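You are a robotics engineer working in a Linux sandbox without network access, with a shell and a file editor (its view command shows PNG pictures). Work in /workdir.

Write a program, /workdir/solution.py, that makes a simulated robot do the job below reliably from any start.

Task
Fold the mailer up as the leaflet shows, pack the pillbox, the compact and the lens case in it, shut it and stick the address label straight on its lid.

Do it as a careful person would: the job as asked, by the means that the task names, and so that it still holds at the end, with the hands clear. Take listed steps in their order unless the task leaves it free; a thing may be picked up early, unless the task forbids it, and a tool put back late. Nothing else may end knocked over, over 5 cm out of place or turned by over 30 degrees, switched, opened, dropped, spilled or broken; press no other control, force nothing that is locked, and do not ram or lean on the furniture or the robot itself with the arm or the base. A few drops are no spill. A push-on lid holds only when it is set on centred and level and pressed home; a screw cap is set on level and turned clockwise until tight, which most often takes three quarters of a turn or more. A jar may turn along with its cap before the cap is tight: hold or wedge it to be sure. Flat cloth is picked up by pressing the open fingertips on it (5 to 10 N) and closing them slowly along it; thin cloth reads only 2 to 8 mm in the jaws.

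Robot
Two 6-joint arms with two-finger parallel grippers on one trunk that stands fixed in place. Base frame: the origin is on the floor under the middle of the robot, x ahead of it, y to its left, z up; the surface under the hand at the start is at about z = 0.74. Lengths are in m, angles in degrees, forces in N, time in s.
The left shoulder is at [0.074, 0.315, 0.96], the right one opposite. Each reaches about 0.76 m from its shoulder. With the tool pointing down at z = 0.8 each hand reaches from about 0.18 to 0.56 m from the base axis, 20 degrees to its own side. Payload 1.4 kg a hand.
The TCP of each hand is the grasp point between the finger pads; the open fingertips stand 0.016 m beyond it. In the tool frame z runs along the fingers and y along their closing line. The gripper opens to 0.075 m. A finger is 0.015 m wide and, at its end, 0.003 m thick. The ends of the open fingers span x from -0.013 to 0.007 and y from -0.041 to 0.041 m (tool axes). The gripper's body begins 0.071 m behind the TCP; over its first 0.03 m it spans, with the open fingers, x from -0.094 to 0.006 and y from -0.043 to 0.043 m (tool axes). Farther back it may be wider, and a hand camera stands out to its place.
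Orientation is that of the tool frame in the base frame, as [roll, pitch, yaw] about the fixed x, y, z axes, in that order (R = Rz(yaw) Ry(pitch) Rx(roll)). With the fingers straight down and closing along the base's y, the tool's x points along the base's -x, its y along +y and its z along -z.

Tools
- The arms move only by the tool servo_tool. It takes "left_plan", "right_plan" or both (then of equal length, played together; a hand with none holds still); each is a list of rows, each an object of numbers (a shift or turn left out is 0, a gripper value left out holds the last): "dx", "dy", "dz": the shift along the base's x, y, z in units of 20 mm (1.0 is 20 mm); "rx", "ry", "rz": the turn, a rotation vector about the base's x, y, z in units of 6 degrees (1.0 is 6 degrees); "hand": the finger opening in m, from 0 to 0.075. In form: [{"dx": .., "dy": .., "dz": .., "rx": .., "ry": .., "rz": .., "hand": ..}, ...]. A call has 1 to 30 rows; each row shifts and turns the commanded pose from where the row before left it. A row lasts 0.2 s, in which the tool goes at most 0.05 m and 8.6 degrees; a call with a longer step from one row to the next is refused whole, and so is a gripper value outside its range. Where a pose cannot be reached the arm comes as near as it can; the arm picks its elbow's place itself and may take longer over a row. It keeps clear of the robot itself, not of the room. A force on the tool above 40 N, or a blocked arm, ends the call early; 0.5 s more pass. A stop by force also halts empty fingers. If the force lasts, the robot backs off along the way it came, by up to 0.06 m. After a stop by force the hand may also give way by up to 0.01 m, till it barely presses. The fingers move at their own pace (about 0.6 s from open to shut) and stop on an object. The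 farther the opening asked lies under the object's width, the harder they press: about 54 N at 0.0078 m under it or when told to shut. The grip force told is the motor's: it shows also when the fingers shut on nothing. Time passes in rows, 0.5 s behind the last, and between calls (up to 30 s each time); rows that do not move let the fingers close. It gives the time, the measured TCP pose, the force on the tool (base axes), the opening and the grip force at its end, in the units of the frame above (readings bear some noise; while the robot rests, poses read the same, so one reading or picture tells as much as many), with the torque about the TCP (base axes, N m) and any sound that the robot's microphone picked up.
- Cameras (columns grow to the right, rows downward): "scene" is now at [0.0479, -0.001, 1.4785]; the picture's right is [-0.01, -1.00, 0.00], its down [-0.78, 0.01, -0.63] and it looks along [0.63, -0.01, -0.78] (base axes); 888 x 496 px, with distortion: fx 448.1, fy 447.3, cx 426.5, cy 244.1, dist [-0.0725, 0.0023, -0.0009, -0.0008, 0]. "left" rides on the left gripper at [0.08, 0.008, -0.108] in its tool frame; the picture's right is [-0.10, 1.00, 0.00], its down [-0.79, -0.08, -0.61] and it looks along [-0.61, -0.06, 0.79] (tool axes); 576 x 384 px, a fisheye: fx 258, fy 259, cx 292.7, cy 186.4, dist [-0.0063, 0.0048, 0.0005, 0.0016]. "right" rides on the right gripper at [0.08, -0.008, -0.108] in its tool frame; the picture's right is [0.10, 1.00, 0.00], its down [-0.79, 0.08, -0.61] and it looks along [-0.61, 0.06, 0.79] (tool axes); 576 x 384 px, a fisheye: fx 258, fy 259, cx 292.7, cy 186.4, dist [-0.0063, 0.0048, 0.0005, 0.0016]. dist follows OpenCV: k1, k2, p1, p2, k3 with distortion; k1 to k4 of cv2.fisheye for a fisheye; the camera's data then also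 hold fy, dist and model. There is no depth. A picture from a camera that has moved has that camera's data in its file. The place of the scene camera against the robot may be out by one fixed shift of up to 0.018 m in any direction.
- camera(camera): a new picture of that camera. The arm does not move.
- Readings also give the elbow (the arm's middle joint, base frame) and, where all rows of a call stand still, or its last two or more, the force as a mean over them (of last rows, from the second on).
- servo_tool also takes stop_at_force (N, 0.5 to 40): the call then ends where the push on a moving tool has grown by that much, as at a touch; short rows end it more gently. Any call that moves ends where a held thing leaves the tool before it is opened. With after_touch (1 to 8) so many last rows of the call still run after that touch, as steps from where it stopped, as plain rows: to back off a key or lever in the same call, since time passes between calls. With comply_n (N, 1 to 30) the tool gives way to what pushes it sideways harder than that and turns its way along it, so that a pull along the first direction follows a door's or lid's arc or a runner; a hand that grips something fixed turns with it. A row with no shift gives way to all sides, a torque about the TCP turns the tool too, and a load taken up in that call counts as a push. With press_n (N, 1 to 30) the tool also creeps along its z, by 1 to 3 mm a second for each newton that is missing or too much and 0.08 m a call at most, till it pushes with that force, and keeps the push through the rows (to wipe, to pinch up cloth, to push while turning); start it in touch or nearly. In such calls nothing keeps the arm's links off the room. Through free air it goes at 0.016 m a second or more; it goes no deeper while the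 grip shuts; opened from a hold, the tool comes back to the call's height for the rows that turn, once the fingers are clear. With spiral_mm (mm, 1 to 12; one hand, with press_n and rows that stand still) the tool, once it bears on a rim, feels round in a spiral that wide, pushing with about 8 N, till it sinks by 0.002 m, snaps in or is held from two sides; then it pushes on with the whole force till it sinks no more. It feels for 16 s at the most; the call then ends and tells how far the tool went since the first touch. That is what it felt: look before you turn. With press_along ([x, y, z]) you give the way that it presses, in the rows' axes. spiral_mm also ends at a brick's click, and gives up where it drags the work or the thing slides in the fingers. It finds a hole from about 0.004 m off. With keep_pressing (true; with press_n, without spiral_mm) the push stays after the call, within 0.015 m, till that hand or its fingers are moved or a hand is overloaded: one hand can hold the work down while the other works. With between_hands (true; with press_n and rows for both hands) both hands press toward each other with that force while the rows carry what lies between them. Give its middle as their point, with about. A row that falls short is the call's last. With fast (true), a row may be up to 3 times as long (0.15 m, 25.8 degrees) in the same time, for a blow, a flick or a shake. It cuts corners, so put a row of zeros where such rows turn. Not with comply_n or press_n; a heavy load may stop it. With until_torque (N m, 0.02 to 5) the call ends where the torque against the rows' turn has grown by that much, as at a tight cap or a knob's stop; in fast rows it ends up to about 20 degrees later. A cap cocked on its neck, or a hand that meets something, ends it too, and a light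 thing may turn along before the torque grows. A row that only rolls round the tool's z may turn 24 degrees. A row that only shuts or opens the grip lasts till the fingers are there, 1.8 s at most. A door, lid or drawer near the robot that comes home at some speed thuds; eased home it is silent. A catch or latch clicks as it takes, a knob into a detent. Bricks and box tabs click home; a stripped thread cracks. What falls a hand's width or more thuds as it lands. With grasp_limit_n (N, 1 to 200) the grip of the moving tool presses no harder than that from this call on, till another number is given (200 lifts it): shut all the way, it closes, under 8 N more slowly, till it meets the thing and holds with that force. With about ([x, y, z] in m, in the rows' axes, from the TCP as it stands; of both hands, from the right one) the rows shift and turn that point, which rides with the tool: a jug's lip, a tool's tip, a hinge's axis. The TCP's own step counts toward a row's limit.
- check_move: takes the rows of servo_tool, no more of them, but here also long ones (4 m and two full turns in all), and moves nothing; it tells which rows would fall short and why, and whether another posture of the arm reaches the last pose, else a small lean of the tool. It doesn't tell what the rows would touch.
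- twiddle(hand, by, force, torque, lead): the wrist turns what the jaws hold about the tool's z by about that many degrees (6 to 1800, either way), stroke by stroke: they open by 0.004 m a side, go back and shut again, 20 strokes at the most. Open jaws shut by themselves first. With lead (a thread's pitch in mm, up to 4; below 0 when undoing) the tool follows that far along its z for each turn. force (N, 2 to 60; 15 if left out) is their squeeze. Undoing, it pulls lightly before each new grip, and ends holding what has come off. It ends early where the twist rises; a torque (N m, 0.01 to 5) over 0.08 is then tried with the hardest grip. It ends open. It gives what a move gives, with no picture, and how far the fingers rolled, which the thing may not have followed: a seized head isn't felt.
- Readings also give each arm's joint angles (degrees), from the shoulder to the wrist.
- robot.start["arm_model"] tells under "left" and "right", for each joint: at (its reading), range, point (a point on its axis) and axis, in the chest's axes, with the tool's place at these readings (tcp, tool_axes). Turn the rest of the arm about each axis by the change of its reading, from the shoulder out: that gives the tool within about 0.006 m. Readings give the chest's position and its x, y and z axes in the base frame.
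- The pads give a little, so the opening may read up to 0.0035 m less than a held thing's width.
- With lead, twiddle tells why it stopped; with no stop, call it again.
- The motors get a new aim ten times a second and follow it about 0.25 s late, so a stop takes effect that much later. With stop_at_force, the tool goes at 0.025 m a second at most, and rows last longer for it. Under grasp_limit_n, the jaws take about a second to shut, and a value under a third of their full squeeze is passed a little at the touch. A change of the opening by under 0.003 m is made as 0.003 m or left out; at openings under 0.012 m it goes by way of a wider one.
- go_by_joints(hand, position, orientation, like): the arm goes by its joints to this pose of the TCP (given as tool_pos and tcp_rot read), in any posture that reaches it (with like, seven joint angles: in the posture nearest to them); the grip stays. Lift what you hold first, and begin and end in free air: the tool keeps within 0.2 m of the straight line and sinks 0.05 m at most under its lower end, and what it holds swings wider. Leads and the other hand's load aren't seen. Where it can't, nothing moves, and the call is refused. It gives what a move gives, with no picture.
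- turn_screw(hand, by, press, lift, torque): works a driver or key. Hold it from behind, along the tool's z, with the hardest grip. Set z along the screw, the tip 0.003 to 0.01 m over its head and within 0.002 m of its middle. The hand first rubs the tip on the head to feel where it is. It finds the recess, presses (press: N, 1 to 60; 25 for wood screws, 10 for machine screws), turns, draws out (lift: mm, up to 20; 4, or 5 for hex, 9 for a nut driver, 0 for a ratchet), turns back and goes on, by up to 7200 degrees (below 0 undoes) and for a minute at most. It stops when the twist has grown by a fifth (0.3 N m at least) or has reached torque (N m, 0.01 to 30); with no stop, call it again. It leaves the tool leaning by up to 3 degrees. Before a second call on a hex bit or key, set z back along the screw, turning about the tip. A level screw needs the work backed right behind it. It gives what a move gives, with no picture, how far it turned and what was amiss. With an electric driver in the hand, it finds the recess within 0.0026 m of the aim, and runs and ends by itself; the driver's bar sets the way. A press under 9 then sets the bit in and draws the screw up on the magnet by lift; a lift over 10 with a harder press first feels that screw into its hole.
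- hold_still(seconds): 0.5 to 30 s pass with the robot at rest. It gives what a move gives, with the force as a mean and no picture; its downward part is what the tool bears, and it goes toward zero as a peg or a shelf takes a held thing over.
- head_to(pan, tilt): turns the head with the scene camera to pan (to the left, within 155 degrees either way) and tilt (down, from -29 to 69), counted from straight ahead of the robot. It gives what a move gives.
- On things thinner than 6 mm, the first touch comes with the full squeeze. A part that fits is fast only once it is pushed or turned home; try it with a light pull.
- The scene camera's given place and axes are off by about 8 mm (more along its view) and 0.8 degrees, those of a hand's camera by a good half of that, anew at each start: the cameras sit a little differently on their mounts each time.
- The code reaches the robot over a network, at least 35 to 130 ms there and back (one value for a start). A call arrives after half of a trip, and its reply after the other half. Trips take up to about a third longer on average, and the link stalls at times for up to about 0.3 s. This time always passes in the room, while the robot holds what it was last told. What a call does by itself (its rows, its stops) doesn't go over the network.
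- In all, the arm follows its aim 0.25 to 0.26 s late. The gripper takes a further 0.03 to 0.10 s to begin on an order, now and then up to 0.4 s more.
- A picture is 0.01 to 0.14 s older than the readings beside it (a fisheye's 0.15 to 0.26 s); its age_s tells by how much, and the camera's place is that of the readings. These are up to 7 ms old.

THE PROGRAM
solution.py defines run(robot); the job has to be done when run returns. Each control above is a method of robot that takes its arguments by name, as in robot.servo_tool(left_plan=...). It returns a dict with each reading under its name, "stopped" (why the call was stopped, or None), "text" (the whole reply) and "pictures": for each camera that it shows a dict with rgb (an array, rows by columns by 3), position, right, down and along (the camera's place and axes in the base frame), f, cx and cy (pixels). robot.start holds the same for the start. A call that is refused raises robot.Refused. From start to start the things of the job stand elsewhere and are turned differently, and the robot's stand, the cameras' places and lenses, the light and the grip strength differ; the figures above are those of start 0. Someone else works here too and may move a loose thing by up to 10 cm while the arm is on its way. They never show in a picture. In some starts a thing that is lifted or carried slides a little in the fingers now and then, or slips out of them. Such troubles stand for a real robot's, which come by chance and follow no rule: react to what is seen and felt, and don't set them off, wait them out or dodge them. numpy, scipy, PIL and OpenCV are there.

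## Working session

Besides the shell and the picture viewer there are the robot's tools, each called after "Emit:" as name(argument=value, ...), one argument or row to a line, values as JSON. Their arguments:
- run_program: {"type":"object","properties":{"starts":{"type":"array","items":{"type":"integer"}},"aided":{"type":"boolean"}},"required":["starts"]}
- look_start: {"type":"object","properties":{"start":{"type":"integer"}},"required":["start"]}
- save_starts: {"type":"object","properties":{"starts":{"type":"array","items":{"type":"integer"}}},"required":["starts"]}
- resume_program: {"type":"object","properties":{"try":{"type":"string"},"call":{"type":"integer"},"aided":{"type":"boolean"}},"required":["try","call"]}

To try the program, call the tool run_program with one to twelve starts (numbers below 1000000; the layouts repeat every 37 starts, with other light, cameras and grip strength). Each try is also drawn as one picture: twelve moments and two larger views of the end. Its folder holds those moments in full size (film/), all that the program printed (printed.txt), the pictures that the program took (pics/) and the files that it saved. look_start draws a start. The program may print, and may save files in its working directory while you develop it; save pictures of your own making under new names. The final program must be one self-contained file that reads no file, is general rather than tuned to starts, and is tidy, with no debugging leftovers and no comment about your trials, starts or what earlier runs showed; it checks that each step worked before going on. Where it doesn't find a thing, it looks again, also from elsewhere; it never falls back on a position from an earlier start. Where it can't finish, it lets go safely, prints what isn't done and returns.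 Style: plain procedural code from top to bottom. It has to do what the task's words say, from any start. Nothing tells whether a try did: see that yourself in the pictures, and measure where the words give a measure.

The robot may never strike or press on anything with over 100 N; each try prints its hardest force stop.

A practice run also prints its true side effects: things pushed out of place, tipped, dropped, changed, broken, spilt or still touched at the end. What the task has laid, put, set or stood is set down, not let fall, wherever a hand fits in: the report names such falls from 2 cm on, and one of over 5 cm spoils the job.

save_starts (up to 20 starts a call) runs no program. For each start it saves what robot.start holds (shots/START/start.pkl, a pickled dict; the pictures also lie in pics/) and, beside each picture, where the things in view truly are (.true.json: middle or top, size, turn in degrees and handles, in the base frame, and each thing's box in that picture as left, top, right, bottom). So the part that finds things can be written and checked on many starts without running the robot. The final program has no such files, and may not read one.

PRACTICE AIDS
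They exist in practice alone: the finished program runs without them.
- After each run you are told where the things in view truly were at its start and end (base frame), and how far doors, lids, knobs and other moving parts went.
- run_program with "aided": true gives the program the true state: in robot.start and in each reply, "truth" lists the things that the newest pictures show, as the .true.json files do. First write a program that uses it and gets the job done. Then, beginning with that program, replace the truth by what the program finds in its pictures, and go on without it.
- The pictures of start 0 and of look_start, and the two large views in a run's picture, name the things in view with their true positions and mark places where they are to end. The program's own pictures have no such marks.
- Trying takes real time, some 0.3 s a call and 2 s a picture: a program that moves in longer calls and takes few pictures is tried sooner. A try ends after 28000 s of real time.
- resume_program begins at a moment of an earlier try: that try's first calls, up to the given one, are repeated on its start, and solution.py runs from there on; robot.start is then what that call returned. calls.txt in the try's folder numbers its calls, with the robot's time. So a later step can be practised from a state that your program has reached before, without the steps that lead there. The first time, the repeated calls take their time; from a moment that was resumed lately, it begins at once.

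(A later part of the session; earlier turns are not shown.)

```bash
cd /workdir && cat src/look.py src/card.py src/model.py
```

```text
FLOOR = TABLE + CARD / 2
SURVEY = (((0.0, 0.03, 0.08), 150, 10, 0), ((-0.03, 0.02, 0.07), 80, 13, -21), ((0.02, 0.0, 0.07), 130, 35, 0),
          ((-0.06, -0.03, 0.07), 220, 5, 14), ((0.03, 0.07, 0.07), 180, 0, 25), ((-0.07, 0.03, 0.08), 130, -3, -9),
          ((0.0, 0.06, 0.09), 200, 30, 25))


def mirror(hand, T):
    """What is a pose for the left hand, as the same pose for this hand on its own side."""
    m = np.array([1, SIDE[hand], 1, 1])
    return T * m * m[:, None]


def find_blank():
    """A scene picture, and the flat blank's pose in that camera's axes."""
    for tilt in (56, 50, 63):
        S['reply'] = S['robot'].head_to(pan=0, tilt=tilt)
        pic = picture('scene')
        C = cam_pose(pic)
        maps = edge_maps(pic, arms_in(pic, C))
        B = search_card(pic, C, maps, frame(None, (0.44, -0.04, FLOOR)), {}, 0.3, 88)
        X, count = fit_blank(pic, inv(C) @ fit_card(pic, C, maps, B, {}, {})[0], (8, 6, 4, 3, 3))
        note('blank', count, (C @ X)[:3, 3] * 1000, yaw_of(C @ X))  #dev
        if count > 300:
            return pic, X
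    raise Failed('the flat mailer is not to be seen')


def survey(hand, B):
    """Pictures of the blank from this hand in several postures."""
    base = np.array([0.06, 0.3 * SIDE[hand], FLOOR])
    middle = base + unit(B[:3, 3] - base) * min(np.linalg.norm(B[:3, 3] - base), 0.49)
    above = moved(mirror(hand, pose((-0.04, 0.08, 0.15), 150)), *middle)
    move(0.2, **{hand: (above, WIDE)})
    views = []
    for key in SURVEY:
        T = moved(mirror(hand, pose(*key)), *middle)
        if reach_margin(hand, [blend(wanted(hand), T, s) for s in (0.25, 0.5, 0.75, 1)]) > 0.05:
            move(rest=2, **{hand: T})
            settle(hand, within=0.002, tries=1)
            views.append(dict(hand=hand, pic=picture(hand), q=motor_angles(hand), way=S[hand]['way'].copy()))
    move(0.2, **{hand: above})
    park(hand)
    return views


def fit_views(views, B):
    """Find the blank in the hands' pictures and calibrate the arms on them."""
    tips = {}
    for hand in SIDE:
        found = [(v['pic'], t) for v in views if v['hand'] == hand for t in [find_tips(v['pic'])] if t is not None]
        if found:
            tips[hand] = found[0][0], np.median([t for _, t in found], 0)
    starts = [planar(x, y) for x in (0, -0.018, 0.018) for y in (0, -0.018, 0.018)]
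    for _ in range(3):
        for v in views:
            H = S[v['hand']]
            X = inv(fk(v['hand'], v['q'] + H['offset'] - H['play'] * v['way']) @ H['eye']) @ B
            v['X'], v['count'] = max((fit_blank(v['pic'], X @ start) for start in starts), key=lambda fit: fit[1])
        good = [v for v in views if v['count'] > 110]
        B, misfit = calibrate(good, tips, B)
        starts = starts[:1]
        note('calibrated', [int(v['count']) for v in views], '%.2f' % misfit, B[:3, 3] * 1000, yaw_of(B))  #dev
    return B, misfit < 1.6 and all(sum(v['hand'] == hand for v in good) > 3 and hand in tips for hand in SIDE)


def get_bearings():
    """Find the blank, and on it learn where the hands and all cameras truly are."""
    park('left', 'right')
    pic, X = find_blank()
    for _ in range(3):
        before = cam_pose(pic) @ X
        B = up(planar(*before[:2, 3], yaw_of(before)), FLOOR)
        views = survey('left', B) + survey('right', B)
        pic, X = find_blank()
        shift = inv(before) @ cam_pose(pic) @ X
        if np.linalg.norm(shift[:2, 3]) > 0.004 or abs(yaw_of(shift)) > 1:
            continue
        B, good = fit_views(views, B)
        if good:
            S.update(box=B, scene=B @ inv(X), angles={})
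            calibrated()  #dev
            return
    raise Failed('the arms could not be calibrated on the blank')


def sight(angles, free):
    """The mailer's pose, its angles and how well they fit, from a new scene picture."""
    pic, C = picture('scene'), S['scene']
    maps = edge_maps(pic, arms_in(pic, C))
    near = fit_card(pic, C, maps, S['box'], angles, free)
    far = fit_card(pic, C, maps, search_card(pic, C, maps, S['box'], angles, 0.12, 32), angles, free)
    best = far if far[2] > max(near[2] + 0.06, 0.32) else near
    looked(*best[:2], free, best[2], near[2])  #dev
    return best


def look(guess=None, free=None):
    """Update the mailer's pose, and those of its angles that are free within a range."""
    for _ in range(2):
        B, angles, fit = sight({**S['angles'], **(guess or {})}, free or {})
        if fit > 0.22:
            S.update(box=B, angles=angles)
            return
    raise Failed('the mailer is not to be seen')


def has_moved():
    """Whether the mailer is plainly seen to lie elsewhere than it did; the arms may hide much of it."""
    B, _, fit = sight(S['angles'], {})
    off = inv(S['box']) @ B
    if fit > 0.32 and (np.linalg.norm(off[:2, 3]) > 0.006 or abs(yaw_of(off)) > 2.5):
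        S['box'] = B
        return True
    return False


def spot(hand, *names):
    """Find things on the hand's side of the table with the scene camera, or else with that hand's camera."""
    names = list(names)
    for y in (None, 0.38, 0.2):
        if y is not None:
            move(0.18, **{hand: (mirror(hand, pose((0.33, y, 0.93), 180, 38)), WIDE)})
        pic, C = (picture('scene'), S['scene']) if y is None else (picture(hand), eye_of(hand))
        for name in names[:]:
            middle, reach = ((0.46, 0.22), 0.4) if name in PACKING else ((0.46, 0.38 * SIDE[hand]), 0.3)
            T, sure = locate(pic, C, name, middle, reach, '' if y is None else ' close by')
            spotted(name, T, sure)  #dev
            if sure > 1:
                S[name] = T
                names.remove(name)
            elif name == 'board':
                break
        if not names:
            return
    raise Failed('the %s is not to be seen' % names[0])


def find_stands():
    spot('left', 'board')
    spot('right', 'label')
    park('left', 'right')


def make_creases(step=0.004):
    """Points along the creases: the panel that turns about them, their place and the way into that panel."""
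    names, pts, ways = [], [], []
    for name, (parent, point, out, outline) in PANELS.items():
        ends = np.array([p for p in outline if abs(np.subtract(p, point) @ out) < 1e-6])
        if parent:
            n = int(np.linalg.norm(ends[-1] - ends[0]) / step)
            for t in (np.arange(n) + 0.5) / n:
                names.append(name), pts.append([*(ends[0] + t * (ends[-1] - ends[0])), 0]), ways.append([*out, 0])
    return np.array(names), np.array(pts), np.array(ways, float)


def make_chart():
    """The flat blank, a pixel to the millimetre, with the number of the panel in each pixel."""
    chart = np.full((512, 512), 255, np.uint8)
    for k, panel in enumerate(PANELS.values()):
        cv2.fillPoly(chart, [np.round(np.array(panel[3])[:, ::-1] * 1000 + (255, 150)).astype(np.int32)], k)
    return chart


NAMES = list(PANELS)
CREASE_PANEL, CREASE, CREASE_IN = make_creases()
EDGE = np.r_[RIM, CREASE]
EDGE_OUT = np.r_[RIM_OUT, -CREASE_IN]
EDGE_PANEL = np.array([NAMES.index(n) for n in [*RIM_PANEL, *CREASE_PANEL]])
EDGE_PARENT = np.array([NAMES.index(n) for n in [*RIM_PANEL, *(PANELS[n][0] for n in CREASE_PANEL)]])
CHART = make_chart()
ARM_BLOCKS = ((1, (-0.05, -0.055, -0.03), (0.05, 0.055, 0.3)), (2, (-0.11, -0.05, -0.04), (-0.01, 0.05, 0.28)),
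              (3, (-0.095, -0.04, -0.035), (0.035, 0.04, 0.108)), (6, (-0.096, -0.05, -0.17), (0.008, 0.05, -0.06)),
              (6, (0, -0.022, -0.128), (0.1, 0.022, -0.093)), (6, (-0.06, -0.055, -0.06), (0.008, 0.055, -0.02)),
              (6, (-0.03, -0.045, -0.02), (0.008, 0.045, TIP)))


def card_edges(angles, eye):
    """The folded card's edges that show from eye, in the mailer's axes: their places, their directions,
    how far each shows as a dark cut rather than as a step, and their panels."""
    F = np.array(list(panel_frames(angles).values()))
    R = F[EDGE_PANEL, :3, :3]
    P = np.einsum('nij,nj->ni', R, EDGE) + F[EDGE_PANEL, :3, 3]
    out, face, other = np.einsum('nij,nj->ni', R, EDGE_OUT), R[:, :, 2], F[EDGE_PARENT, :3, 2]
    view = eye - P
    view /= np.linalg.norm(view, axis=1, keepdims=True)
    crease = EDGE_PANEL != EDGE_PARENT
    cut = np.clip((out * view).sum(1) / 0.4, 0, 1) * ~crease * (P[:, 2] > 0.004)
    middle = (face + other) / 2
    P = P + middle * (np.sign((middle * view).sum(1)) * (1 - cut) * CARD / 2)[:, None]
    seen = ~crease | ((face * other).sum(1) < 0.85)
    for k, T in enumerate(F):
        a, b = (P + view * 0.004 - T[:3, 3]) @ T[:3, :3], (eye - T[:3, 3]) @ T[:3, :3]
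        hit = a[:, :2] + (b[:2] - a[:, :2]) * (a[:, 2] / (a[:, 2] - b[2] + 1e-9))[:, None]
        i, j = np.clip(hit * 1000 + (150.5, 255.5), 0, 511).astype(int).T
        seen &= (a[:, 2] * b[2] > 0) | (CHART[i, j] != k) | (EDGE_PANEL == k) | (EDGE_PARENT == k)
    return P[seen], np.cross(out, face)[seen], cut[seen], EDGE_PANEL[seen]


def arms_in(pic, C):
    """Mask of the pixels that the arms may cover."""
    mask = np.zeros(pic['rgb'].shape[:2], np.uint8)
    for hand in SIDE:
        L = links(hand, joints(hand))
        for k, low, high in ARM_BLOCKS:
            uv = project(pic, C, apply(L[k], list(itertools.product(*zip(low, high)))))
            cv2.fillConvexPoly(mask, cv2.convexHull(np.round(uv).astype(np.int32)), 1)
    return cv2.dilate(mask, np.ones((7, 7), np.uint8))


def edge_maps(pic, hidden):
    """For eight directions, how much each pixel looks like a step and like a dark line; 0 is no evidence."""
    level = cv2.GaussianBlur(np.log(pic['rgb'].astype(np.float32) + 10), (0, 0), 0.8)
    gy, gx = np.gradient(level, axis=(0, 1))
    grey = level.mean(2)
    xx, yy, xy = (cv2.Sobel(grey, -1, i, j, ksize=3) / 4 for i, j in ((2, 0), (0, 2), (1, 1)))
    maps = np.zeros((2, 8) + grey.shape, np.float32)
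    for k in range(8):
        c, s = math.cos(k * math.pi / 8), math.sin(k * math.pi / 8)
        across, along = c * gx + s * gy, c * gy - s * gx
        step = np.maximum(np.abs(across).max(2) - 0.7 * np.abs(along).max(2), 0)
        line = np.maximum(c * c * xx + 2 * c * s * xy + s * s * yy, 0)
        maps[:, k] = step / (step + 0.06) - 0.22, line / (line + 0.05) - 0.15
    return maps * (hidden == 0)


def evidence(pic, maps, X, edges, shifts=np.zeros((1, 3))):
    """How well each edge is borne out, with the mailer at X in the camera's axes and moved by each of the shifts."""
    P, along, cut, _ = edges
    at = lens(pic, apply(X, P))
    d = lens(pic, apply(X, P + along * 0.004)) - at
    length = np.linalg.norm(d, axis=1)
    # Edges that fall on each other in the picture share their evidence.
    pairs = cKDTree(at).query_pairs(3.0, output_type='ndarray').T
    near = np.exp(-((at[pairs[0]] - at[pairs[1]]) ** 2).sum(1) / 2.9)
    crowd = length + sum(np.bincount(a, near * length[b], len(at)) for a, b in (pairs, pairs[::-1]))
    way = np.round(np.arctan2(d[:, 0], -d[:, 1]) * 8 / math.pi).astype(int) % 8
    height, width = maps.shape[2:]
    uv = np.clip(lens(pic, apply(X, P + shifts[:, None])), 0, (width - 1, height - 1)).astype(np.float32)
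    uv[..., 1] += way * height
    step, line = (sample(m.reshape(-1, width), uv) for m in maps)
    return (cut * line + (1 - cut) * step) * length / np.maximum(crowd, 3.0)


def place_card(pic, C, maps, B, edges, reach, step, turns):
    """The best pose on a grid around B."""
    line = np.arange(-reach, reach + step / 2, step)
    shifts = np.array([(x, y, 0) for x in line for y in line])
    scores = np.array([evidence(pic, maps, inv(C) @ B @ planar(0, 0, a), edges, shifts).sum(1) for a in turns])
    i, j = np.unravel_index(scores.argmax(), scores.shape)
    return B @ planar(0, 0, turns[i]) @ frame(None, shifts[j])


def search_card(pic, C, maps, B, angles, reach, turn):
    """The mailer's rough pose, far and wide around B."""
    wide = np.array([[cv2.blur(cv2.dilate(m, np.ones((5, 5))), (3, 3)) for m in kind] for kind in maps])
    edges = [e[::4] for e in card_edges(angles, apply(inv(B), C[:3, 3]))]
    return place_card(pic, C, wide, B, edges, reach, 0.008, np.arange(-turn, turn + 1, 4))


def fit_card(pic, C, maps, B, guess, free):
    """The mailer's pose near B and its free angles, each within its range. Also gives how well they fit (0 to 1)."""
    angles = dict(guess)

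    def edges():
        return card_edges(angles, apply(inv(B), C[:3, 3]))

    def scan(name, values):
        scores = []
        for angles[name] in values:
            scores.append(evidence(pic, maps, inv(C) @ B, edges()).sum() - 0.02 * abs(angles[name] - guess.get(name, 0)))
        angles[name] = float(values[np.argmax(scores)])

    B = place_card(pic, C, maps, B, [e[::2] for e in edges()], 0.016, 0.002, np.arange(-7, 7.1, 1))
    for size in (1, 1, 0.5, 0.2) if len(free) > 1 else (1, 0.5, 0.2):
        for name in sorted(free, key=NAMES.index):
            low, high = free[name]
            near = np.clip(angles.get(name, 0) + size * np.arange(-5, 5.1), low, high)
            scan(name, np.arange(low, high + 1, 1.5) if size == 1 else near)
        B = place_card(pic, C, maps, B, edges(), 0.004 * size, 0.001 * size, np.arange(-3, 4) * 0.5 * size)
    found = evidence(pic, maps, inv(C) @ B, edges())[0]
    return B, angles, found.sum() / (np.count_nonzero(found) + 40) / 0.33


# The mailer's own axes: origin in the middle of its floor, x toward the lid, y to the left, z up.
CARD = 0.003


def mirrored(half):
    return half + [(x, -y) for x, y in half[::-1] if y]


def make_panels():
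    """Name -> (parent, point on the crease, direction from the crease into the panel, outline)."""
    notch = [(-0.1195 + 0.011 * math.sin(a), 0.011 * math.cos(a)) for a in np.radians([0, 30, 60, 90])]
    notch[-1] = (notch[-1][0], 0)
    corner = [(0.268 + 0.02 * math.sin(a), 0.054 + 0.02 * math.cos(a)) for a in np.radians([0, 30, 60, 90])]
    P = {'floor': (None, (0, 0), (1, 0), mirrored([(-0.0565, 0.088), (0.0565, 0.088)])),
         'front': ('floor', (-0.0565, 0), (-1, 0), mirrored([(-0.0565, 0.085), (-0.1195, 0.085)] + notch)),
         'back': ('floor', (0.0565, 0), (1, 0), mirrored([(0.0565, 0.085), (0.1195, 0.085)])),
         'lid': ('back', (0.1195, 0), (1, 0), mirrored([(0.1195, 0.077), (0.229, 0.077)])),
         'tuck': ('lid', (0.229, 0), (1, 0), mirrored([(0.229, 0.074)] + corner))}
    ear = [(0.060, 0.085), (0.060, 0.136), (0.063, 0.140), (0.1035, 0.140), (0.116, 0.113), (0.1175, 0.085)]
    wing = [(0.122, 0.077), (0.128, 0.097), (0.143, 0.1145), (0.171, 0.133), (0.205, 0.133), (0.223, 0.077)]
    for name, s in SIDE.items():
        def put(part, parent, y, outline):
            P[name + ' ' + part] = (parent, (0, s * y), (0, s), [(a, s * b) for a, b in outline])
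        put('front ear', 'front', 0.085, [(-x, y) for x, y in ear])
        put('back ear', 'back', 0.085, ear)
        put('wing', 'lid', 0.077, wing)
        put('outer', 'floor', 0.088, [(-0.058, 0.088), (-0.058, 0.1513), (0.058, 0.1513), (0.058, 0.088)])
        put('top', name + ' outer', 0.1513, [(-0.054, 0.1513), (-0.054, 0.158), (0.054, 0.158), (0.054, 0.1513)])
        put('inner', name + ' top', 0.158, [(-0.054, 0.158), (-0.052, 0.2215), (0.052, 0.2215), (0.054, 0.158)])
    return P


PANELS = make_panels()


def panel_frames(angles):
    """For each panel, the map from the flat blank to the folded one; angles in degrees."""
    F = {}
    for name, (parent, point, out, _) in PANELS.items():
        if parent is None:
            F[name] = np.eye(4)
            continue
        R = rotmat(np.array([out[1], -out[0], 0.0]) * math.radians(angles.get(name, 0.0)))
        p = np.array([point[0], point[1], 0.0])
        F[name] = F[parent] @ frame(R, p - R @ p)
    return F


def inside(outline, xy):
    """Which of the points lie in the polygon."""
    a = np.asarray(outline)
    b = np.roll(a, -1, 0)
    x, y = xy[..., 0, None], xy[..., 1, None]
    cross = (a[:, 1] > y) != (b[:, 1] > y)
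    at = a[:, 0] + (y - a[:, 1]) * (b[:, 0] - a[:, 0]) / (b[:, 1] - a[:, 1] + 1e-12)
    return (cross & (x < at)).sum(-1) % 2 == 1


def make_rim(step=0.004):
    """Points along the blank's cut edges: panel, place and outward normal."""
    names, pts, normals = [], [], []
    for name, (_, _, _, outline) in PANELS.items():
        a = np.array(outline)
        for p, q in zip(a, np.roll(a, -1, 0)):
            n = max(1, int(round(np.linalg.norm(q - p) / step)))
            out = unit([q[1] - p[1], p[0] - q[0]])
            if inside(a, (p + q) / 2 + out * 0.0005):
                out = -out
            for t in (np.arange(n) + 0.5) / n:
                x = p + t * (q - p)
                if not any(inside(v[3], x + out * 0.0005) for v in PANELS.values()):
                    names.append(name), pts.append([*x, 0]), normals.append([*out, 0])
    return np.array(names), np.array(pts), np.array(normals)


RIM_PANEL, RIM, RIM_OUT = make_rim()
```

```bash
cd /workdir && cat src/pack.py src/label.py src/dbg.py; cat dev/build.py dev/ed.py; cat /tmp/s5.py
```

```text
# For each thing: its length and width, its place in the mailer, and the hand's heading there with its roll on
# the way in and at the floor.
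PACKING = {'pillbox': (0.098, 0.032, (0.022, 0.0), 90, -14, -14), 'compact': (0.056, 0.056, (-0.008, 0.029), 180, -6, -6),
           'lens case': (0.062, 0.03, (-0.012, -0.034), 90, -10, -2)}
PADS = (0.002, 0, 0)


def in_mailer(T):
    return outside(T[:3, 3], S['box'], 0.113, 0.16) < 0


def sticks_out(name, T):
    """How far a packed thing reaches into the room that the wings and the tuck flap need."""
    length, breadth = PACKING[name][:2]
    r = 0.005 if name == 'pillbox' else breadth / 2
    x, y, _ = apply(inv(S['box']) @ T, [(*p, 0) for p in oblong(0, length - 2 * r, breadth - 2 * r)]).T
    return max(np.abs(y).max() + r - 0.073, -x.min() + r - 0.05)


def best_grip(name, T, others):
    """The hand's pose on a thing, the breadth that it takes, its pitch, and whether it can go into the mailer so."""
    length, breadth = PACKING[name][:2]
    base = T[2, 3] - STANDS[name][0]
    turns = {'pillbox': (0, 180), 'lens case': (0, 90, 180, 270), 'compact': range(0, 360, 15)}[name]
    found = []
    for turn, pitch, roll in itertools.product(turns, (26, 20, 32, 38, 42), (0, 4, -4, 8, -8, 13, -13)):
        lengthwise = name == 'lens case' and turn % 180 > 0
        size = length if lengthwise else breadth
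        half = min(size + 0.024, WIDE) / 2
        G = pose((*T[:2, 3], base + 0.0045 + 0.7 * half * abs(math.sin(math.radians(roll)))), yaw_of(T) + turn, pitch, roll, PADS)
        fingers = apply(G, list(itertools.product((-0.012, 0.007), (-half - 0.008, half + 0.008), (0,))))
        free = min([outside(fingers, P, *PACKING[other][:2]) for other, P in others.items()] + [0.01])
        direct = pitch <= 32 and abs(roll) <= 4 and not lengthwise
        cost = abs(pitch - 26) / 12 + abs(roll) / 6 + 2 * (not direct) - 200 * free + abs((yaw_of(T) + turn) % 360 - 170) / 150
        if reach_margin('left', [G, up(G, 0.06)]) > 0.04:
            found.append((cost, G, size, pitch, direct))
    if not found:
        raise Failed('the %s is out of reach' % name)
    return min(found, key=lambda grip: grip[0])[1:]


def holding(size):
    return size - 0.007 < width('left') < size + 0.005


def pick_up(name, T, others):
    """Take a thing with the left hand. Gives the grip's figures."""
    G, size, _, _ = best_grip(name, T, others)
    opening = min(size + 0.024, WIDE)
    over = max((moved(G, -back, 0, 0.13) for back in (0, 0.03, 0.06)), key=lambda P: min(reach_margin('left', [P]), 0.1))
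    move(0.18, left=[(over, opening), up(G, 0.05)])
    settle('left', within=0.002, tries=2)
    seen, sure = locate(picture('left'), eye_of('left'), name, T[:2, 3], 0.03, ' close by')
    note('hover', name, '%.2f' % sure, (seen - T)[:3, 3] * 1000, '%.1f' % yaw_of(inv(T) @ seen))  #dev
    if sure < 1 or np.linalg.norm(seen[:2, 3] - T[:2, 3]) > 0.025:
        raise Failed('the %s was moved' % name)
    G, size, pitch, direct = best_grip(name, seen, others)
    move(left=[(up(G, 0.05), min(size + 0.024, WIDE)), up(G, 0.022)])
    settle('left')
    move(0.05, left=G)
    stay('left', 2, 0.0, grasp_limit_n=15)
    note('gripped', name, width('left'), pitch, direct)  #dev
    if not holding(size):
        raise Failed('the %s was missed' % name)
    S['load'] = inv(G) @ up(seen, -STANDS[name][0])
    move(left=up(G, 0.04))
    return size, pitch, direct


def let_go(size):
    """Press what the left hand holds lightly on what is under it, and open."""
    move(0.04, left=(wanted('left'), None, (0, 0, -2)))
    move(rest=2, options=dict(grasp_limit_n=200), left=(None, min(size + 0.006, WIDE), NO_PUSH))
    S['load'] = None


def set_aside():
    """Set what the left hand holds down on the table beside the mailer, lying as it is easiest to take."""
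    def grip(turn):
        return S['box'] @ frame(rz(math.radians(turn)), (-0.02, 0.17, TABLE - FLOOR)) @ inv(S['load'])

    G = min((grip(turn) for turn in (0, 180)), key=lambda G: abs(yaw_of(G) % 360 - 135))
    move(0.1, left=[up(G, 0.045), up(G, 0.02)])
    settle('left')
    move(0.04, left=G)
    let_go(width('left') + 0.01)
    lift_off('left')


def put_in(name, size, pitch):
    length, _, (x, y), heading, roll_in, roll = PACKING[name]
    tilt = math.radians(max(pitch - 28, 0))

    def at(z, roll, x=x, y=y):
        return pose((x, y, 0.0065 + z + length / 2 * tilt), heading, min(pitch, 28), roll, PADS)

    play('left', [pose((-0.03, 0.175, 0.05), 160, pitch, 0, PADS), pose((-0.03, 0.16, 0.088), 150, pitch, 0, PADS), at(0.08, roll_in)], 0.1)
    if holding(size) and has_moved():
        play('left', [at(0.08, roll_in)], 0.1)
    if not holding(size):
        S['load'] = None
        raise Failed('the %s has slipped from the fingers' % name)
    play('left', [at(0.05, roll_in), at(0.02, (roll_in + roll) / 2)], 0.08)
    settle('left')
    peek('held', 'left')  #dev
    play('left', [at(0, roll)], 0.04)
    let_go(size)
    if name == 'pillbox':
        play('left', [at(0.025, roll), (at(0.024, 0, -0.024), 0.0), at(0.002, 0, -0.024), at(0.002, -4, -0.004),
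                      (at(0.002, -13, 0.018), None, (1, 0, 0)), (at(0.014, -5, 0.0), None, NO_PUSH), at(0.1, 0, 0.0)])
    else:
        play('left', [at(0.02, (roll_in + roll) / 2), at(0.05, roll_in), at(0.1, roll_in)], 0.1)
    play('left', [pose((-0.04, 0.17, 0.13), 140, 20)], 0.15)


def pack(name):
    """Put a thing into the mailer. One that can only be taken awkwardly is first set down nearer."""
    for _ in range(4):
        park('left')
        look(free={'lid': (-15, 15)})
        put_back()
        T, sure = find(picture('scene'), S['scene'], name, TABLE + CARD, S['box'][:2, 3], 0.06, ' in the mailer')
        if sure > 1 and in_mailer(T):
            note('packed', name, '%.2f' % sure, (inv(S['box']) @ T)[:2, 3] * 1000, yaw_of(inv(S['box']) @ T), 'out %.1f' % (sticks_out(name, T) * 1000))  #dev
            return
        later = list(PACKING)[list(PACKING).index(name) + 1:]
        spot('left', 'board', name, *later)
        size, pitch, direct = pick_up(name, S[name], {other: S[other] for other in later})
        if direct:
            put_in(name, size, pitch)
        else:
            set_aside()
    raise Failed('the %s is not in the mailer' % name)


LID_TOP = 0.0645
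LABEL_Y = -0.018
LABEL_FREE = 0.072


def pinch(G, x, z, gap, lean, pitch):
    """The right hand leaning back from the point G of a label, with its lower fingertip at x and z from it."""
    return G @ pose((x, 0, z), 270, pitch, lean, (0, gap / 2, 0)), gap


def peel_keys(L, lean, pitch, skew):
    """Down before the label's free end, under it, shut on it, and up."""
    before = -0.034 - 0.0002 * abs(skew)
    rows = (((before, 0.05, 0.04, -12), (before, 0.012, 0.04, -3), (before, -0.012, 0.04, 0)), ((-0.002, -0.012, 0.04, 0),),
            ((-0.001, -0.004, 0.018, 0), (0, 0.001, 0.0, 0)), ((0.005, 0.02, 0.0, 0), (0.015, 0.045, 0.0, 0), (0.02, 0.1, 0.0, -8)))
    return [[pinch(L @ planar(-0.03, 0, skew), x, z, gap, lean + more, pitch) for x, z, gap, more in part] for part in rows]


def lay_key(pitch, skew, slope, z=0.0, x=0.0, gap=0.0):
    """The hand with the label's far end on the lid and the label rising toward it at a slope. A hand that is
    turned to the left leans back farther, to leave room for the other one."""
    a, s, flat = math.radians(slope), math.radians(skew), 1 - slope / 49
    length = LABEL_FREE * math.cos(s) + 0.03 * abs(math.sin(s))
    chord = length * (1 - 0.07 * flat ** 2)
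    G = S['box'] @ up(planar(0.047 - LABEL_FREE, LABEL_Y, skew), LID_TOP)
    lean = 45 + 0.8 * flat * max(-pitch - skew - 15, 0)
    return pinch(G, x + length - chord * math.cos(a), z + length * math.sin(a), gap, lean, pitch)


def best_pinch(L):
    """The lean, pitch and skew with which the hand reaches the label on the feeder and can lay it on the lid."""
    ways = itertools.product((45, 38, 31, 24), (-10, 0, -18, 10), (0, -10, -20, -30, -40, 10, 20))
    for way in sorted(ways, key=lambda w: abs(w[0] - 45) / 7 + abs(w[1] + 10) / 10 + abs(w[2]) / 6):
        poses = [T for part in peel_keys(L, *way) for T, _ in part]
        wrists = np.array([apply(T, (-0.044, 0, -0.182))[:2] for T in poses])
        laying = [lay_key(*way[1:], 49, 0.06)[0], lay_key(*way[1:], 3, 0, -0.045)[0]]
        if (sum(way[1:]) >= -30 and reach_margin('right', poses + laying) > 0.05
                and np.linalg.norm(wrists - (0.06, -0.3), axis=1).min() > 0.16 and passable('right', poses)):
            note('pinch', way)  #dev
            return way
    raise Failed('the label is out of reach')


def peel_label():
    """Peel the label off the feeder with the right hand. Gives the hand's pitch and skew."""
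    spot('right', 'label')
    L = S['label']
    views = [moved(pose(L[:3, 3], heading, pitch), -0.02, 0, 0.075) for pitch in (20, 32, 42, 5) for heading in (200, 180)]
    view = max(views, key=lambda T: min(reach_margin('right', [T, up(T, 0.04)]), 0.1))
    move(0.18, right=[(up(view, 0.04), WIDE), view])
    settle('right', within=0.002, tries=2)
    seen, sure = locate(picture('right'), eye_of('right'), 'label', L[:2, 3], 0.03)
    note('hover label %.2f' % sure, (seen - L)[:3, 3] * 1000, '%.1f' % yaw_of(inv(L) @ seen), miss(seen, 'address label'))  #dev
    if sure < 1 or np.linalg.norm(seen[:2, 3] - L[:2, 3]) > 0.025:
        raise Failed('the feeder was moved')
    way = best_pinch(seen)
    down, under, close, off = peel_keys(seen, *way)
    move(right=down)
    settle('right')
    move(0.03, right=under)
    settle('right', tries=2)
    peek('under', 'right')  #dev
    move(0.02, 3, dict(grasp_limit_n=200), right=close)
    move(0.03, right=off)
    left_over = locate(picture('right'), eye_of('right'), 'label', seen[:2, 3], 0.015)[1]
    note('peeled', width('right'), '%.2f' % left_over)  #dev
    if left_over > 1.2:
        raise Failed('the label was missed')
    return way[1:]


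def lay_label(pitch, skew):
    """Touch the hanging label's far end to the lid, lay the rest down toward the robot, and slip the fingers off it."""
    at = partial(lay_key, pitch, skew)
    has_moved()
    move(right=[at(49, 0.06), at(49, 0.02)])
    settle('right')
    peek('over')  #dev
    move(0.03, 2, right=[at(slope) for slope in (47, 38, 28, 18, 8, 3)])
    way_in = [pose((0.03, 0.22, 0.14), 110, 35), pose((0.045, 0.11, 0.11), 75, 50)]
    play('left', [(way_in[0], 0.0), way_in[1]], 0.15)
    hold('left', pose((0.033, LABEL_Y + 0.006, LID_TOP + 0.001), 70, 52, 0, PADS), 8, 0.03)
    peek('pressed')  #dev
    move(0.03, 2, right=[at(3, gap=0.012)])
    move(0.03, right=[at(3, 0.001, -0.02, 0.012), at(3, 0.001, -0.045, 0.012)])
    lift_off('left', 0.03)
    play('left', way_in[::-1], 0.15)
    park('left')
    move(right=[at(3, 0.06, -0.05, 0.012)])
    park('right')


def label_on_lid():
    """The label's pose in the mailer's axes, or None if it is not on the lid."""
    look()
    base = FLOOR + LID_TOP - STANDS['label'][0]
    T, sure = find(picture('scene'), S['scene'], 'label', base, S['box'][:2, 3], 0.06, ' on the lid')
    note('on lid %.2f' % sure, (inv(S['box']) @ T)[:2, 3] * 1000, '%.1f' % yaw_of(inv(S['box']) @ T), miss(T, 'address label'))  #dev
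    return inv(S['box']) @ T if sure > 1 else None


def press_label(L):
    """Press the label on all along, with both fingertips."""
    hand = 'left' if (S['box'] @ L)[1, 3] > 0 else 'right'
    for along, high in ((0.034, 0.05), (0.012, 0.01), (-0.01, 0.01), (-0.032, 0.01)):
        x, y, _ = apply(L, (along, 0, 0))
        T = pose((np.clip(x, -0.045, 0.045), y * SIDE[hand], LID_TOP + 0.001), 180, 25, 0, PADS)
        play(hand, [(up(T, high), 0.036), up(T, 0.008)], 0.15)
        play(hand, [T, (None, None, (0, 0, -12))], 0.04, 3)
        play(hand, [(up(T, 0.01), None, NO_PUSH)])
    lift_off(hand, 0.05)
    park(hand)


def stick_label():
    park('left', 'right')
    L = label_on_lid()
    if L is None:
        lay_label(*peel_label())
        L = label_on_lid()
    if L is None:
        raise Failed('the label is not on the lid')
    press_label(L)
    L = label_on_lid()
    if L is None or abs(yaw_of(L)) > 10:
        raise Failed('the label is not straight on the lid')


import pickle, glob, os, time
np.set_printoptions(precision=1, suppress=True, linewidth=200)
LOG, SEEN, DEV = [], {}, dict(truth=None, shift=np.zeros(3), calls=0, stop=None, peek=True)
SHORT = {'front wall': 'front', 'back wall': 'back', 'lid': 'lid', 'tuck flap': 'tuck'}
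for _s in SIDE:
    for _a, _b in (('front ear', 'front ear'), ('back ear', 'back ear'), ('lid wing', 'wing'), ('outer wall', 'outer'), ('wall top', 'top'), ('inner wall', 'inner')):
        SHORT[_s + ' ' + _a] = _s + ' ' + _b


def tiny(name):
    return ''.join(w[0] for w in name.split()) if ' ' in name else name


class Spy:
    def __init__(self, robot):
        self.robot, self.start, self.Refused = robot, robot.start, robot.Refused

    def __getattr__(self, name):
        def call(**k):
            r = getattr(self.robot, name)(**k)
            DEV['calls'] += 1
            DEV['t'] = r.get('t', DEV.get('t', 0))
            if name == 'camera':
                DEV['truth'] = r.get('truth')
            return r
        return call


def note(*a):
    with open('log.txt', 'a') as f:
        print('%d/%.0f' % (DEV['calls'], DEV.get('t', 0)), *a, file=f)


def state():
    return pickle.loads(pickle.dumps({k: v for k, v in S.items() if k not in ('robot', 'reply')}))


def true_pose(name):
    for t in DEV['truth'] or []:
        if t['name'] == name:
            return frame(rz(math.radians(t['yaw'] + 90 * (name in ('mailer', 'address label')))), t['centre']), t['tilt']
    return None, None


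def true_angles():
    return {SHORT[t['name'][7:]]: t['now'] for t in DEV['truth'] or [] if t['name'][7:] in SHORT and 'now' in t}


def keep(camera, pic, tag=''):
    small = dict(pic, rgb=cv2.imencode('.png', pic['rgb'])[1])
    LOG.append(dict(cam=camera, tag=tag, pic=small, r={k: v for k, v in S['reply'].items() if k not in ('pictures', 'text', 'truth')},
                    S=state(), truth=DEV['truth'], shift=DEV['shift'], call=DEV['calls']))
    out = ['%s=%.0f' % (tiny(k), v) for k, v in true_angles().items() if abs(v - SEEN.get(k, 0)) > 2.5 and not SEEN.update({k: v})]
    T, tilt = true_pose('mailer')
    if T is not None:
        w = np.r_[T[:2, 3] * 1000, (yaw_of(T) + 90) % 180 - 90, tilt]
        if np.abs(w - SEEN.get('box', 0)).max() > 1.5:
            SEEN['box'] = w
            out.append('box %.0f %.0f %.0f tilt %.0f' % tuple(w))
    if tag and 'box' in S:
        for name in ('address label',):
            L, tilt = true_pose(name)
            if L is not None and T is not None and L[1, 3] > T[1, 3] - 0.1:
                D = inv(T) @ L
                out.append('label %s yaw %.0f tilt %d' % (D[:3, 3] * 1000, (yaw_of(D) + 90) % 180 - 90, tilt))
    if out or tag:
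        note('  pic', len(LOG) - 1, camera, tag, '|', *out)


def peek(tag, camera='scene'):
    if DEV['peek']:
        keep(camera, S['robot'].camera(camera=camera)['pictures'][camera], tag)


def calibrated():
    T, _ = true_pose('mailer')
    if T is not None:
        DEV['shift'] = (S['box'] - T)[:3, 3] * (1, 1, 0)
        note('shift', DEV['shift'] * 1000, 'yaw %.1f' % ((yaw_of(inv(T) @ S['box']) + 90) % 180 - 90))


def miss(T, name):
    G, _ = true_pose(name)
    if G is None:
        return ''
    return 'err %s %.0f' % ((T[:2, 3] - G[:2, 3] - DEV['shift'][:2]) * 1000, (yaw_of(inv(G) @ T) + 90) % 180 - 90)


def looked(B, found, free, fit, near):
    A = true_angles()
    note('look', len(LOG) - 1, 'q %.2f/%.2f' % (fit, near), miss(B, 'mailer'), *['%s=%.0f(%s)' % (tiny(k), found[k], '%.0f' % A[k] if k in A else '') for k in free])


def spotted(name, T, score):
    note('spot', name, '%.2f' % score, T[:3, 3] * 1000, '%.0f' % yaw_of(T), miss(T, {'label': 'address label', 'board': 'lost property board'}.get(name, name)))


def said(r):
    for l in r['text'].split('\n'):
        if l.strip() and not l.startswith(('left_', 'right_', 't:', 'chest', 'head')) and 'joints allow' not in l and 'stops so far' not in l:
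            note('SAID', l[:200])


def tell(tag, hand, camera=None):
    A = {}
    if DEV['peek']:
        c = camera or hand
        pic = S['robot'].camera(camera=c)['pictures'][c]
        A = true_angles()
        SEEN.update(A)
        keep(c, pic)
        LOG[-1]['tag'] = tag
    r, B = S['reply'], inv(S['box'])
    D = where(hand) @ inv(wanted(hand))
    keys = DEV.get('show') or [hand + k for k in (' outer', ' top', ' inner')]
    note('>>', len(LOG) - 1, tag, hand, 'at', (B @ where(hand))[:3, 3] * 1000, 'off', B[:3, :3] @ (where(hand) - wanted(hand))[:3, 3] * 1000, 'rot', B[:3, :3] @ np.degrees(rotvec(D[:3, :3])), 'Fz', r[hand + '_ft_force'][2], 'g', r[hand + '_gripper_width'], r[hand + '_grip_force'], [A.get(k) for k in keys])


def checkpoint(name):
    S['reply'] = S['robot'].hold_still(seconds=0.5)
    pickle.dump((name, state(), DEV, SEEN, S['reply']['t'], S['reply']['left_tool_pos']), open('state_%d.pkl' % DEV['calls'], 'wb'))
    pickle.dump(LOG, open('log.pkl', 'wb'))
    note('=====', name, time.strftime('%H:%M:%S'))
    if name == DEV['stop']:
        finish()
        raise SystemExit


def resume(robot, steps):
    S['robot'] = Spy(robot)
    if robot.start['t'] < 1:
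        return steps
    for f in glob.glob('/workdir/runs/%s*/state_%d.pkl' % DEV['from']):
        name, old, dev, seen, t, pos = pickle.load(open(f, 'rb'))
        if abs(t - robot.start['t']) < 5:
            S.update(old)
            S.setdefault('place', (0.42, work_place()) if 'label' in S else None)
            DEV.update(shift=dev['shift'], calls=dev['calls'])
            SEEN.update(seen)
            note('resumed', f)
            return steps[[s[0] for s in steps].index(name):]
    raise SystemExit('no state')


def finish():
    peek('end')
    note('END', time.strftime('%H:%M:%S'))
    pickle.dump(LOG, open('log.pkl', 'wb'))
import sys,re,py_compile
ORDER=['kin','cam','model','tips','motion','flat','card','things','look','erect','pack','shut','label','main']
text=''.join(open(f'/workdir/src/{f}.py').read() for f in ORDER)
if 'final' in sys.argv:
    text=open('/workdir/src/head.py').read()+''.join(l for l in text.splitlines(True) if not l.rstrip().endswith('#dev'))
else:
    text+=open('/workdir/src/dbg.py').read()
    for a in sys.argv[1:]:
        text+='\n'+a+'\n'
open('/workdir/solution.py','w').write(text)
py_compile.compile('/workdir/solution.py',doraise=True)
print(len(text.splitlines()),'lines')
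def sub(p,a,b):
    p='/workdir/src/'+p+'.py';s=open(p).read();assert a in s,(p,a);open(p,'w').write(s.replace(a,b,1))
def fn(p,name,text):
    """replace a whole function (or append it before `before`)"""
    p='/workdir/src/'+p+'.py';s=open(p).read();i=s.index('def %s('%name);j=s.find('\n\n\n',i)
    open(p,'w').write(s[:i]+text.strip('\n')+(s[j:] if j>0 else '\n'))
exec(open('/workdir/dev/clear.py').read())
start(0)
def wing_key(wing,gap=None,pitch=56,out=0.04,off=0.0015,high=0.135,heading=90):
    F=panel('wing',back=90,wing=wing);P=apply(F,(0.0565+high,0.077+out,-off))
    gap=gap or 0.058-P[0]
    return pose(P,heading,pitch,0,(-0.002,-gap/2,0)),gap
def on_edge(pitch,roll,x=0.0,g=0.009): return pose((x,0.0895-g*math.cos(math.radians(roll)),0.0645),180,pitch,roll,(0.002,-g/2,0)),g
def worst(T,hand='left'):
    return min(reach_margin(hand,[up(planar(x,y,yaw),FLOOR)@mirror(hand,T)]) for x in (0.40,0.44) for y in (-0.085,0,0.085) for yaw in (-6,6))
for p in (48,52,56,60):
    print(p,['%.2f'%worst(wing_key(w,g,p,off=o)[0]) for w,g,o in ((0,0.05,0.02),(45,0.05,0.005),(90,0.055,0.002),(130,None,0.0015),(168,None,0.0015))])
for p in (0,10,20,30):
    print('edge',p,['%.2f'%worst(on_edge(p,r,x)[0]) for r in (45,50,55) for x in (-0.02,0.0,0.02)])
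B=S['box']=up(planar(0.42,0),FLOOR)
A=dict.fromkeys(['back','front']+[h+p for h in SIDE for p in (' outer',' top',' inner',' front ear',' back ear')],90)
PO=arm_parts('right',B@mirror('right',on_tuck(3)[0]),0.003)[0]
for w,g in ((0,0.05),(45,0.05),(90,0.055),(130,None),(168,None)):
    T,g=wing_key(w,g);P=arm_parts('left',B@T,g)[0];C=card_parts(B,{**A,'left wing':w,'tuck':3})
    print(w,'%.3f'%g,nearest(P,PO),nearest({k:v for k,v in P.items() if k[0]!='f'},C),nearest({k:v for k,v in P.items() if k[:2]=='f-'},{k:C[k] for k in('tuck','lid','left top')}))
for p,r,x in ((10,50,0),(20,50,-0.01)):
  T,g=on_edge(p,r,x);PL=arm_parts('left',B@T,g)[0]
  for lid,tuck in ((0,90),(27,122),(52,122),(69,122)):
    T,g,_=over_tuck(lid,tuck,0.034);C=card_parts(B,{**A,'left wing':90,'right wing':90,'tuck':tuck,'lid':lid})
    print(lid,nearest(PL,arm_parts('right',B@mirror('right',T),g)[0]),nearest(PL,{k:C[k] for k in('tuck','lid','left wing')}))
```

```bash
cd /workdir && ls runs | tail -8; grep -h -i "reach\|short" runs/083_start69*/log.txt | cut -c1-300 | head; cat dev/lg.sh; cat src/kin.py | sed -n 1,144p
```

```text
080_start43
080_start48
081_start39
082_start39
083_start38
083_start54
083_start56
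083_start69
497/859 SAID left hand out of reach, approached as far as the arm can: row 1 (row 1: the arm can't take that pose from this posture; short by 0.0 m and 3.0 degrees)
586/1002 SAID right hand out of reach, approached as far as the arm can: row 1 (row 1: the arm can't take that pose from this posture; short by 0.0 m and 4.0 degrees)
#!/bin/bash
# dev/lg.sh RUNPREFIX [from-pattern]
for d in /workdir/runs/$1*; do echo "## $(basename $d)"; awk -v p="${2:-.}" '$0~p{f=1} f' $d/log.txt | grep -v "held thing left" | sed -e 's/; the commanded pose is now the measured one//' -e 's/(the readings are from after the stop)//' | cut -c1-${3:-170}; done
import contextlib
import itertools
import math
import re
from functools import partial
import numpy as np
import cv2
from scipy.optimize import least_squares
from scipy.spatial import cKDTree
from scipy.spatial.transform import Rotation as Rot

TABLE = 0.74
SIDE = {'left': 1.0, 'right': -1.0}
Q_LOW = np.radians([-148, -88, 2, -88, -88, -118])
Q_HIGH = np.radians([148, 118, 175, 88, 88, 118])


def rx(a):
    c, s = math.cos(a), math.sin(a)
    return np.array([[1, 0, 0], [0, c, -s], [0, s, c]])


def ry(a):
    c, s = math.cos(a), math.sin(a)
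    return np.array([[c, 0, s], [0, 1, 0], [-s, 0, c]])


def rz(a):
    c, s = math.cos(a), math.sin(a)
    return np.array([[c, -s, 0], [s, c, 0], [0, 0, 1]])


def frame(R=None, p=(0, 0, 0)):
    T = np.eye(4)
    if R is not None:
        T[:3, :3] = R
    T[:3, 3] = p
    return T


def inv(T):
    return frame(T[:3, :3].T, -T[:3, :3].T @ T[:3, 3])


def apply(T, pts):
    return np.asarray(pts, float) @ T[:3, :3].T + T[:3, 3]


def rotvec(R):
    return cv2.Rodrigues(np.ascontiguousarray(R))[0].ravel()


def rotmat(v):
    return cv2.Rodrigues(np.asarray(v, float).reshape(3, 1))[0]


def unit(v):
    v = np.asarray(v, float)
    return v / np.linalg.norm(v)


def links(hand, q):
    """Frames of the six joints and of the TCP."""
    out = []
    T = frame(None, (0.06, 0.3 * SIDE[hand], 0.96))
    steps = ((rz, (0, 0, 0)), (ry, (0.02, 0, 0)), (ry, (0, 0, 0.264)), (ry, (-0.06, 0, 0.245)),
             (rx, (0, 0, 0.074)), (rz, (0, 0, 0)))
    for (turn, shift), a in zip(steps, q):
        T = T @ frame(turn(a), shift)
        out.append(T)
    out.append(T @ frame(None, (0.044, 0, 0.1663)))
    return out


def fk(hand, q):
    return links(hand, q)[-1]


def ik(hand, T):
    """Joint angles for a TCP pose, and the margin (rad) to the nearest limit; below 0 if out of reach."""
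    R = T[:3, :3]
    w = T[:3, 3] - R @ (0.044, 0, 0.1663) - (0.06, 0.3 * SIDE[hand], 0.96)
    q1 = math.atan2(w[1], w[0])
    M = rz(-q1) @ R
    q5 = math.asin(max(-1.0, min(1.0, -M[1, 2])))
    pitch = math.atan2(M[0, 2], M[2, 2])
    if pitch < -0.5:
        pitch += 2 * math.pi
    q6 = math.atan2(M[1, 0], M[1, 1])
    r = math.hypot(w[0], w[1]) - 0.02 - 0.074 * math.sin(pitch)
    z = w[2] - 0.074 * math.cos(pitch)
    a, b, bend = 0.264, math.hypot(0.06, 0.245), math.atan2(0.06, 0.245)
    c = (r * r + z * z - a * a - b * b) / (2 * a * b)
    e = math.acos(max(-1.0, min(1.0, c)))
    q2 = math.atan2(r, z) - math.atan2(b * math.sin(e), a + b * math.cos(e))
    q3 = e + bend
    q = np.array([q1, q2, q3, pitch - q2 - q3, q5, q6])
    margin = min(np.min(q - Q_LOW), np.min(Q_HIGH - q), e - 0.2 if c < 1 else -0.2 - 3 * (c - 1))
    return q, margin


def read_pose(reply, hand):
    R = Rot.from_euler('xyz', reply[hand + '_tcp_rot'], degrees=True).as_matrix()
    return frame(R, reply[hand + '_tool_pos'])


def read_joints(reply, hand):
    a = reply[hand + '_joint angles']
    s = -SIDE[hand]
    return np.radians([s * a[0], a[1], a[3], a[4], s * (a[5] - 90), s * a[6]])


def blend(A, B, s):
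    R = rotmat(rotvec(B[:3, :3] @ A[:3, :3].T) * s) @ A[:3, :3]
    return frame(R, A[:3, 3] + s * (B[:3, 3] - A[:3, 3]))


def row_between(A, B):
    d = (B[:3, 3] - A[:3, 3]) / 0.02
    w = np.degrees(rotvec(B[:3, :3] @ A[:3, :3].T)) / 6
    return dict(zip(('dx', 'dy', 'dz', 'rx', 'ry', 'rz'), map(float, np.r_[d, w])))


def pose(p, heading, pitch=0, roll=0, point=(0, 0, 0)):
    """A hand pose with its point at p. heading: where the camera's side faces; the wrist leans to that side by
    pitch and to the tool's +y by roll (degrees)."""
    R = rz(math.radians(heading)) @ rx(math.radians(180 + roll)) @ ry(-math.radians(pitch))
    return frame(R, np.asarray(p, float) - R @ point)


def planar(x, y, yaw=0):
    return frame(rz(math.radians(yaw)), (x, y, 0))


def yaw_of(T):
    return math.degrees(math.atan2(T[1, 0], T[0, 0]))


def moved(T, x=0.0, y=0.0, z=0.0):
    return frame(None, (x, y, z)) @ T


def up(T, z):
    return moved(T, z=z)
```

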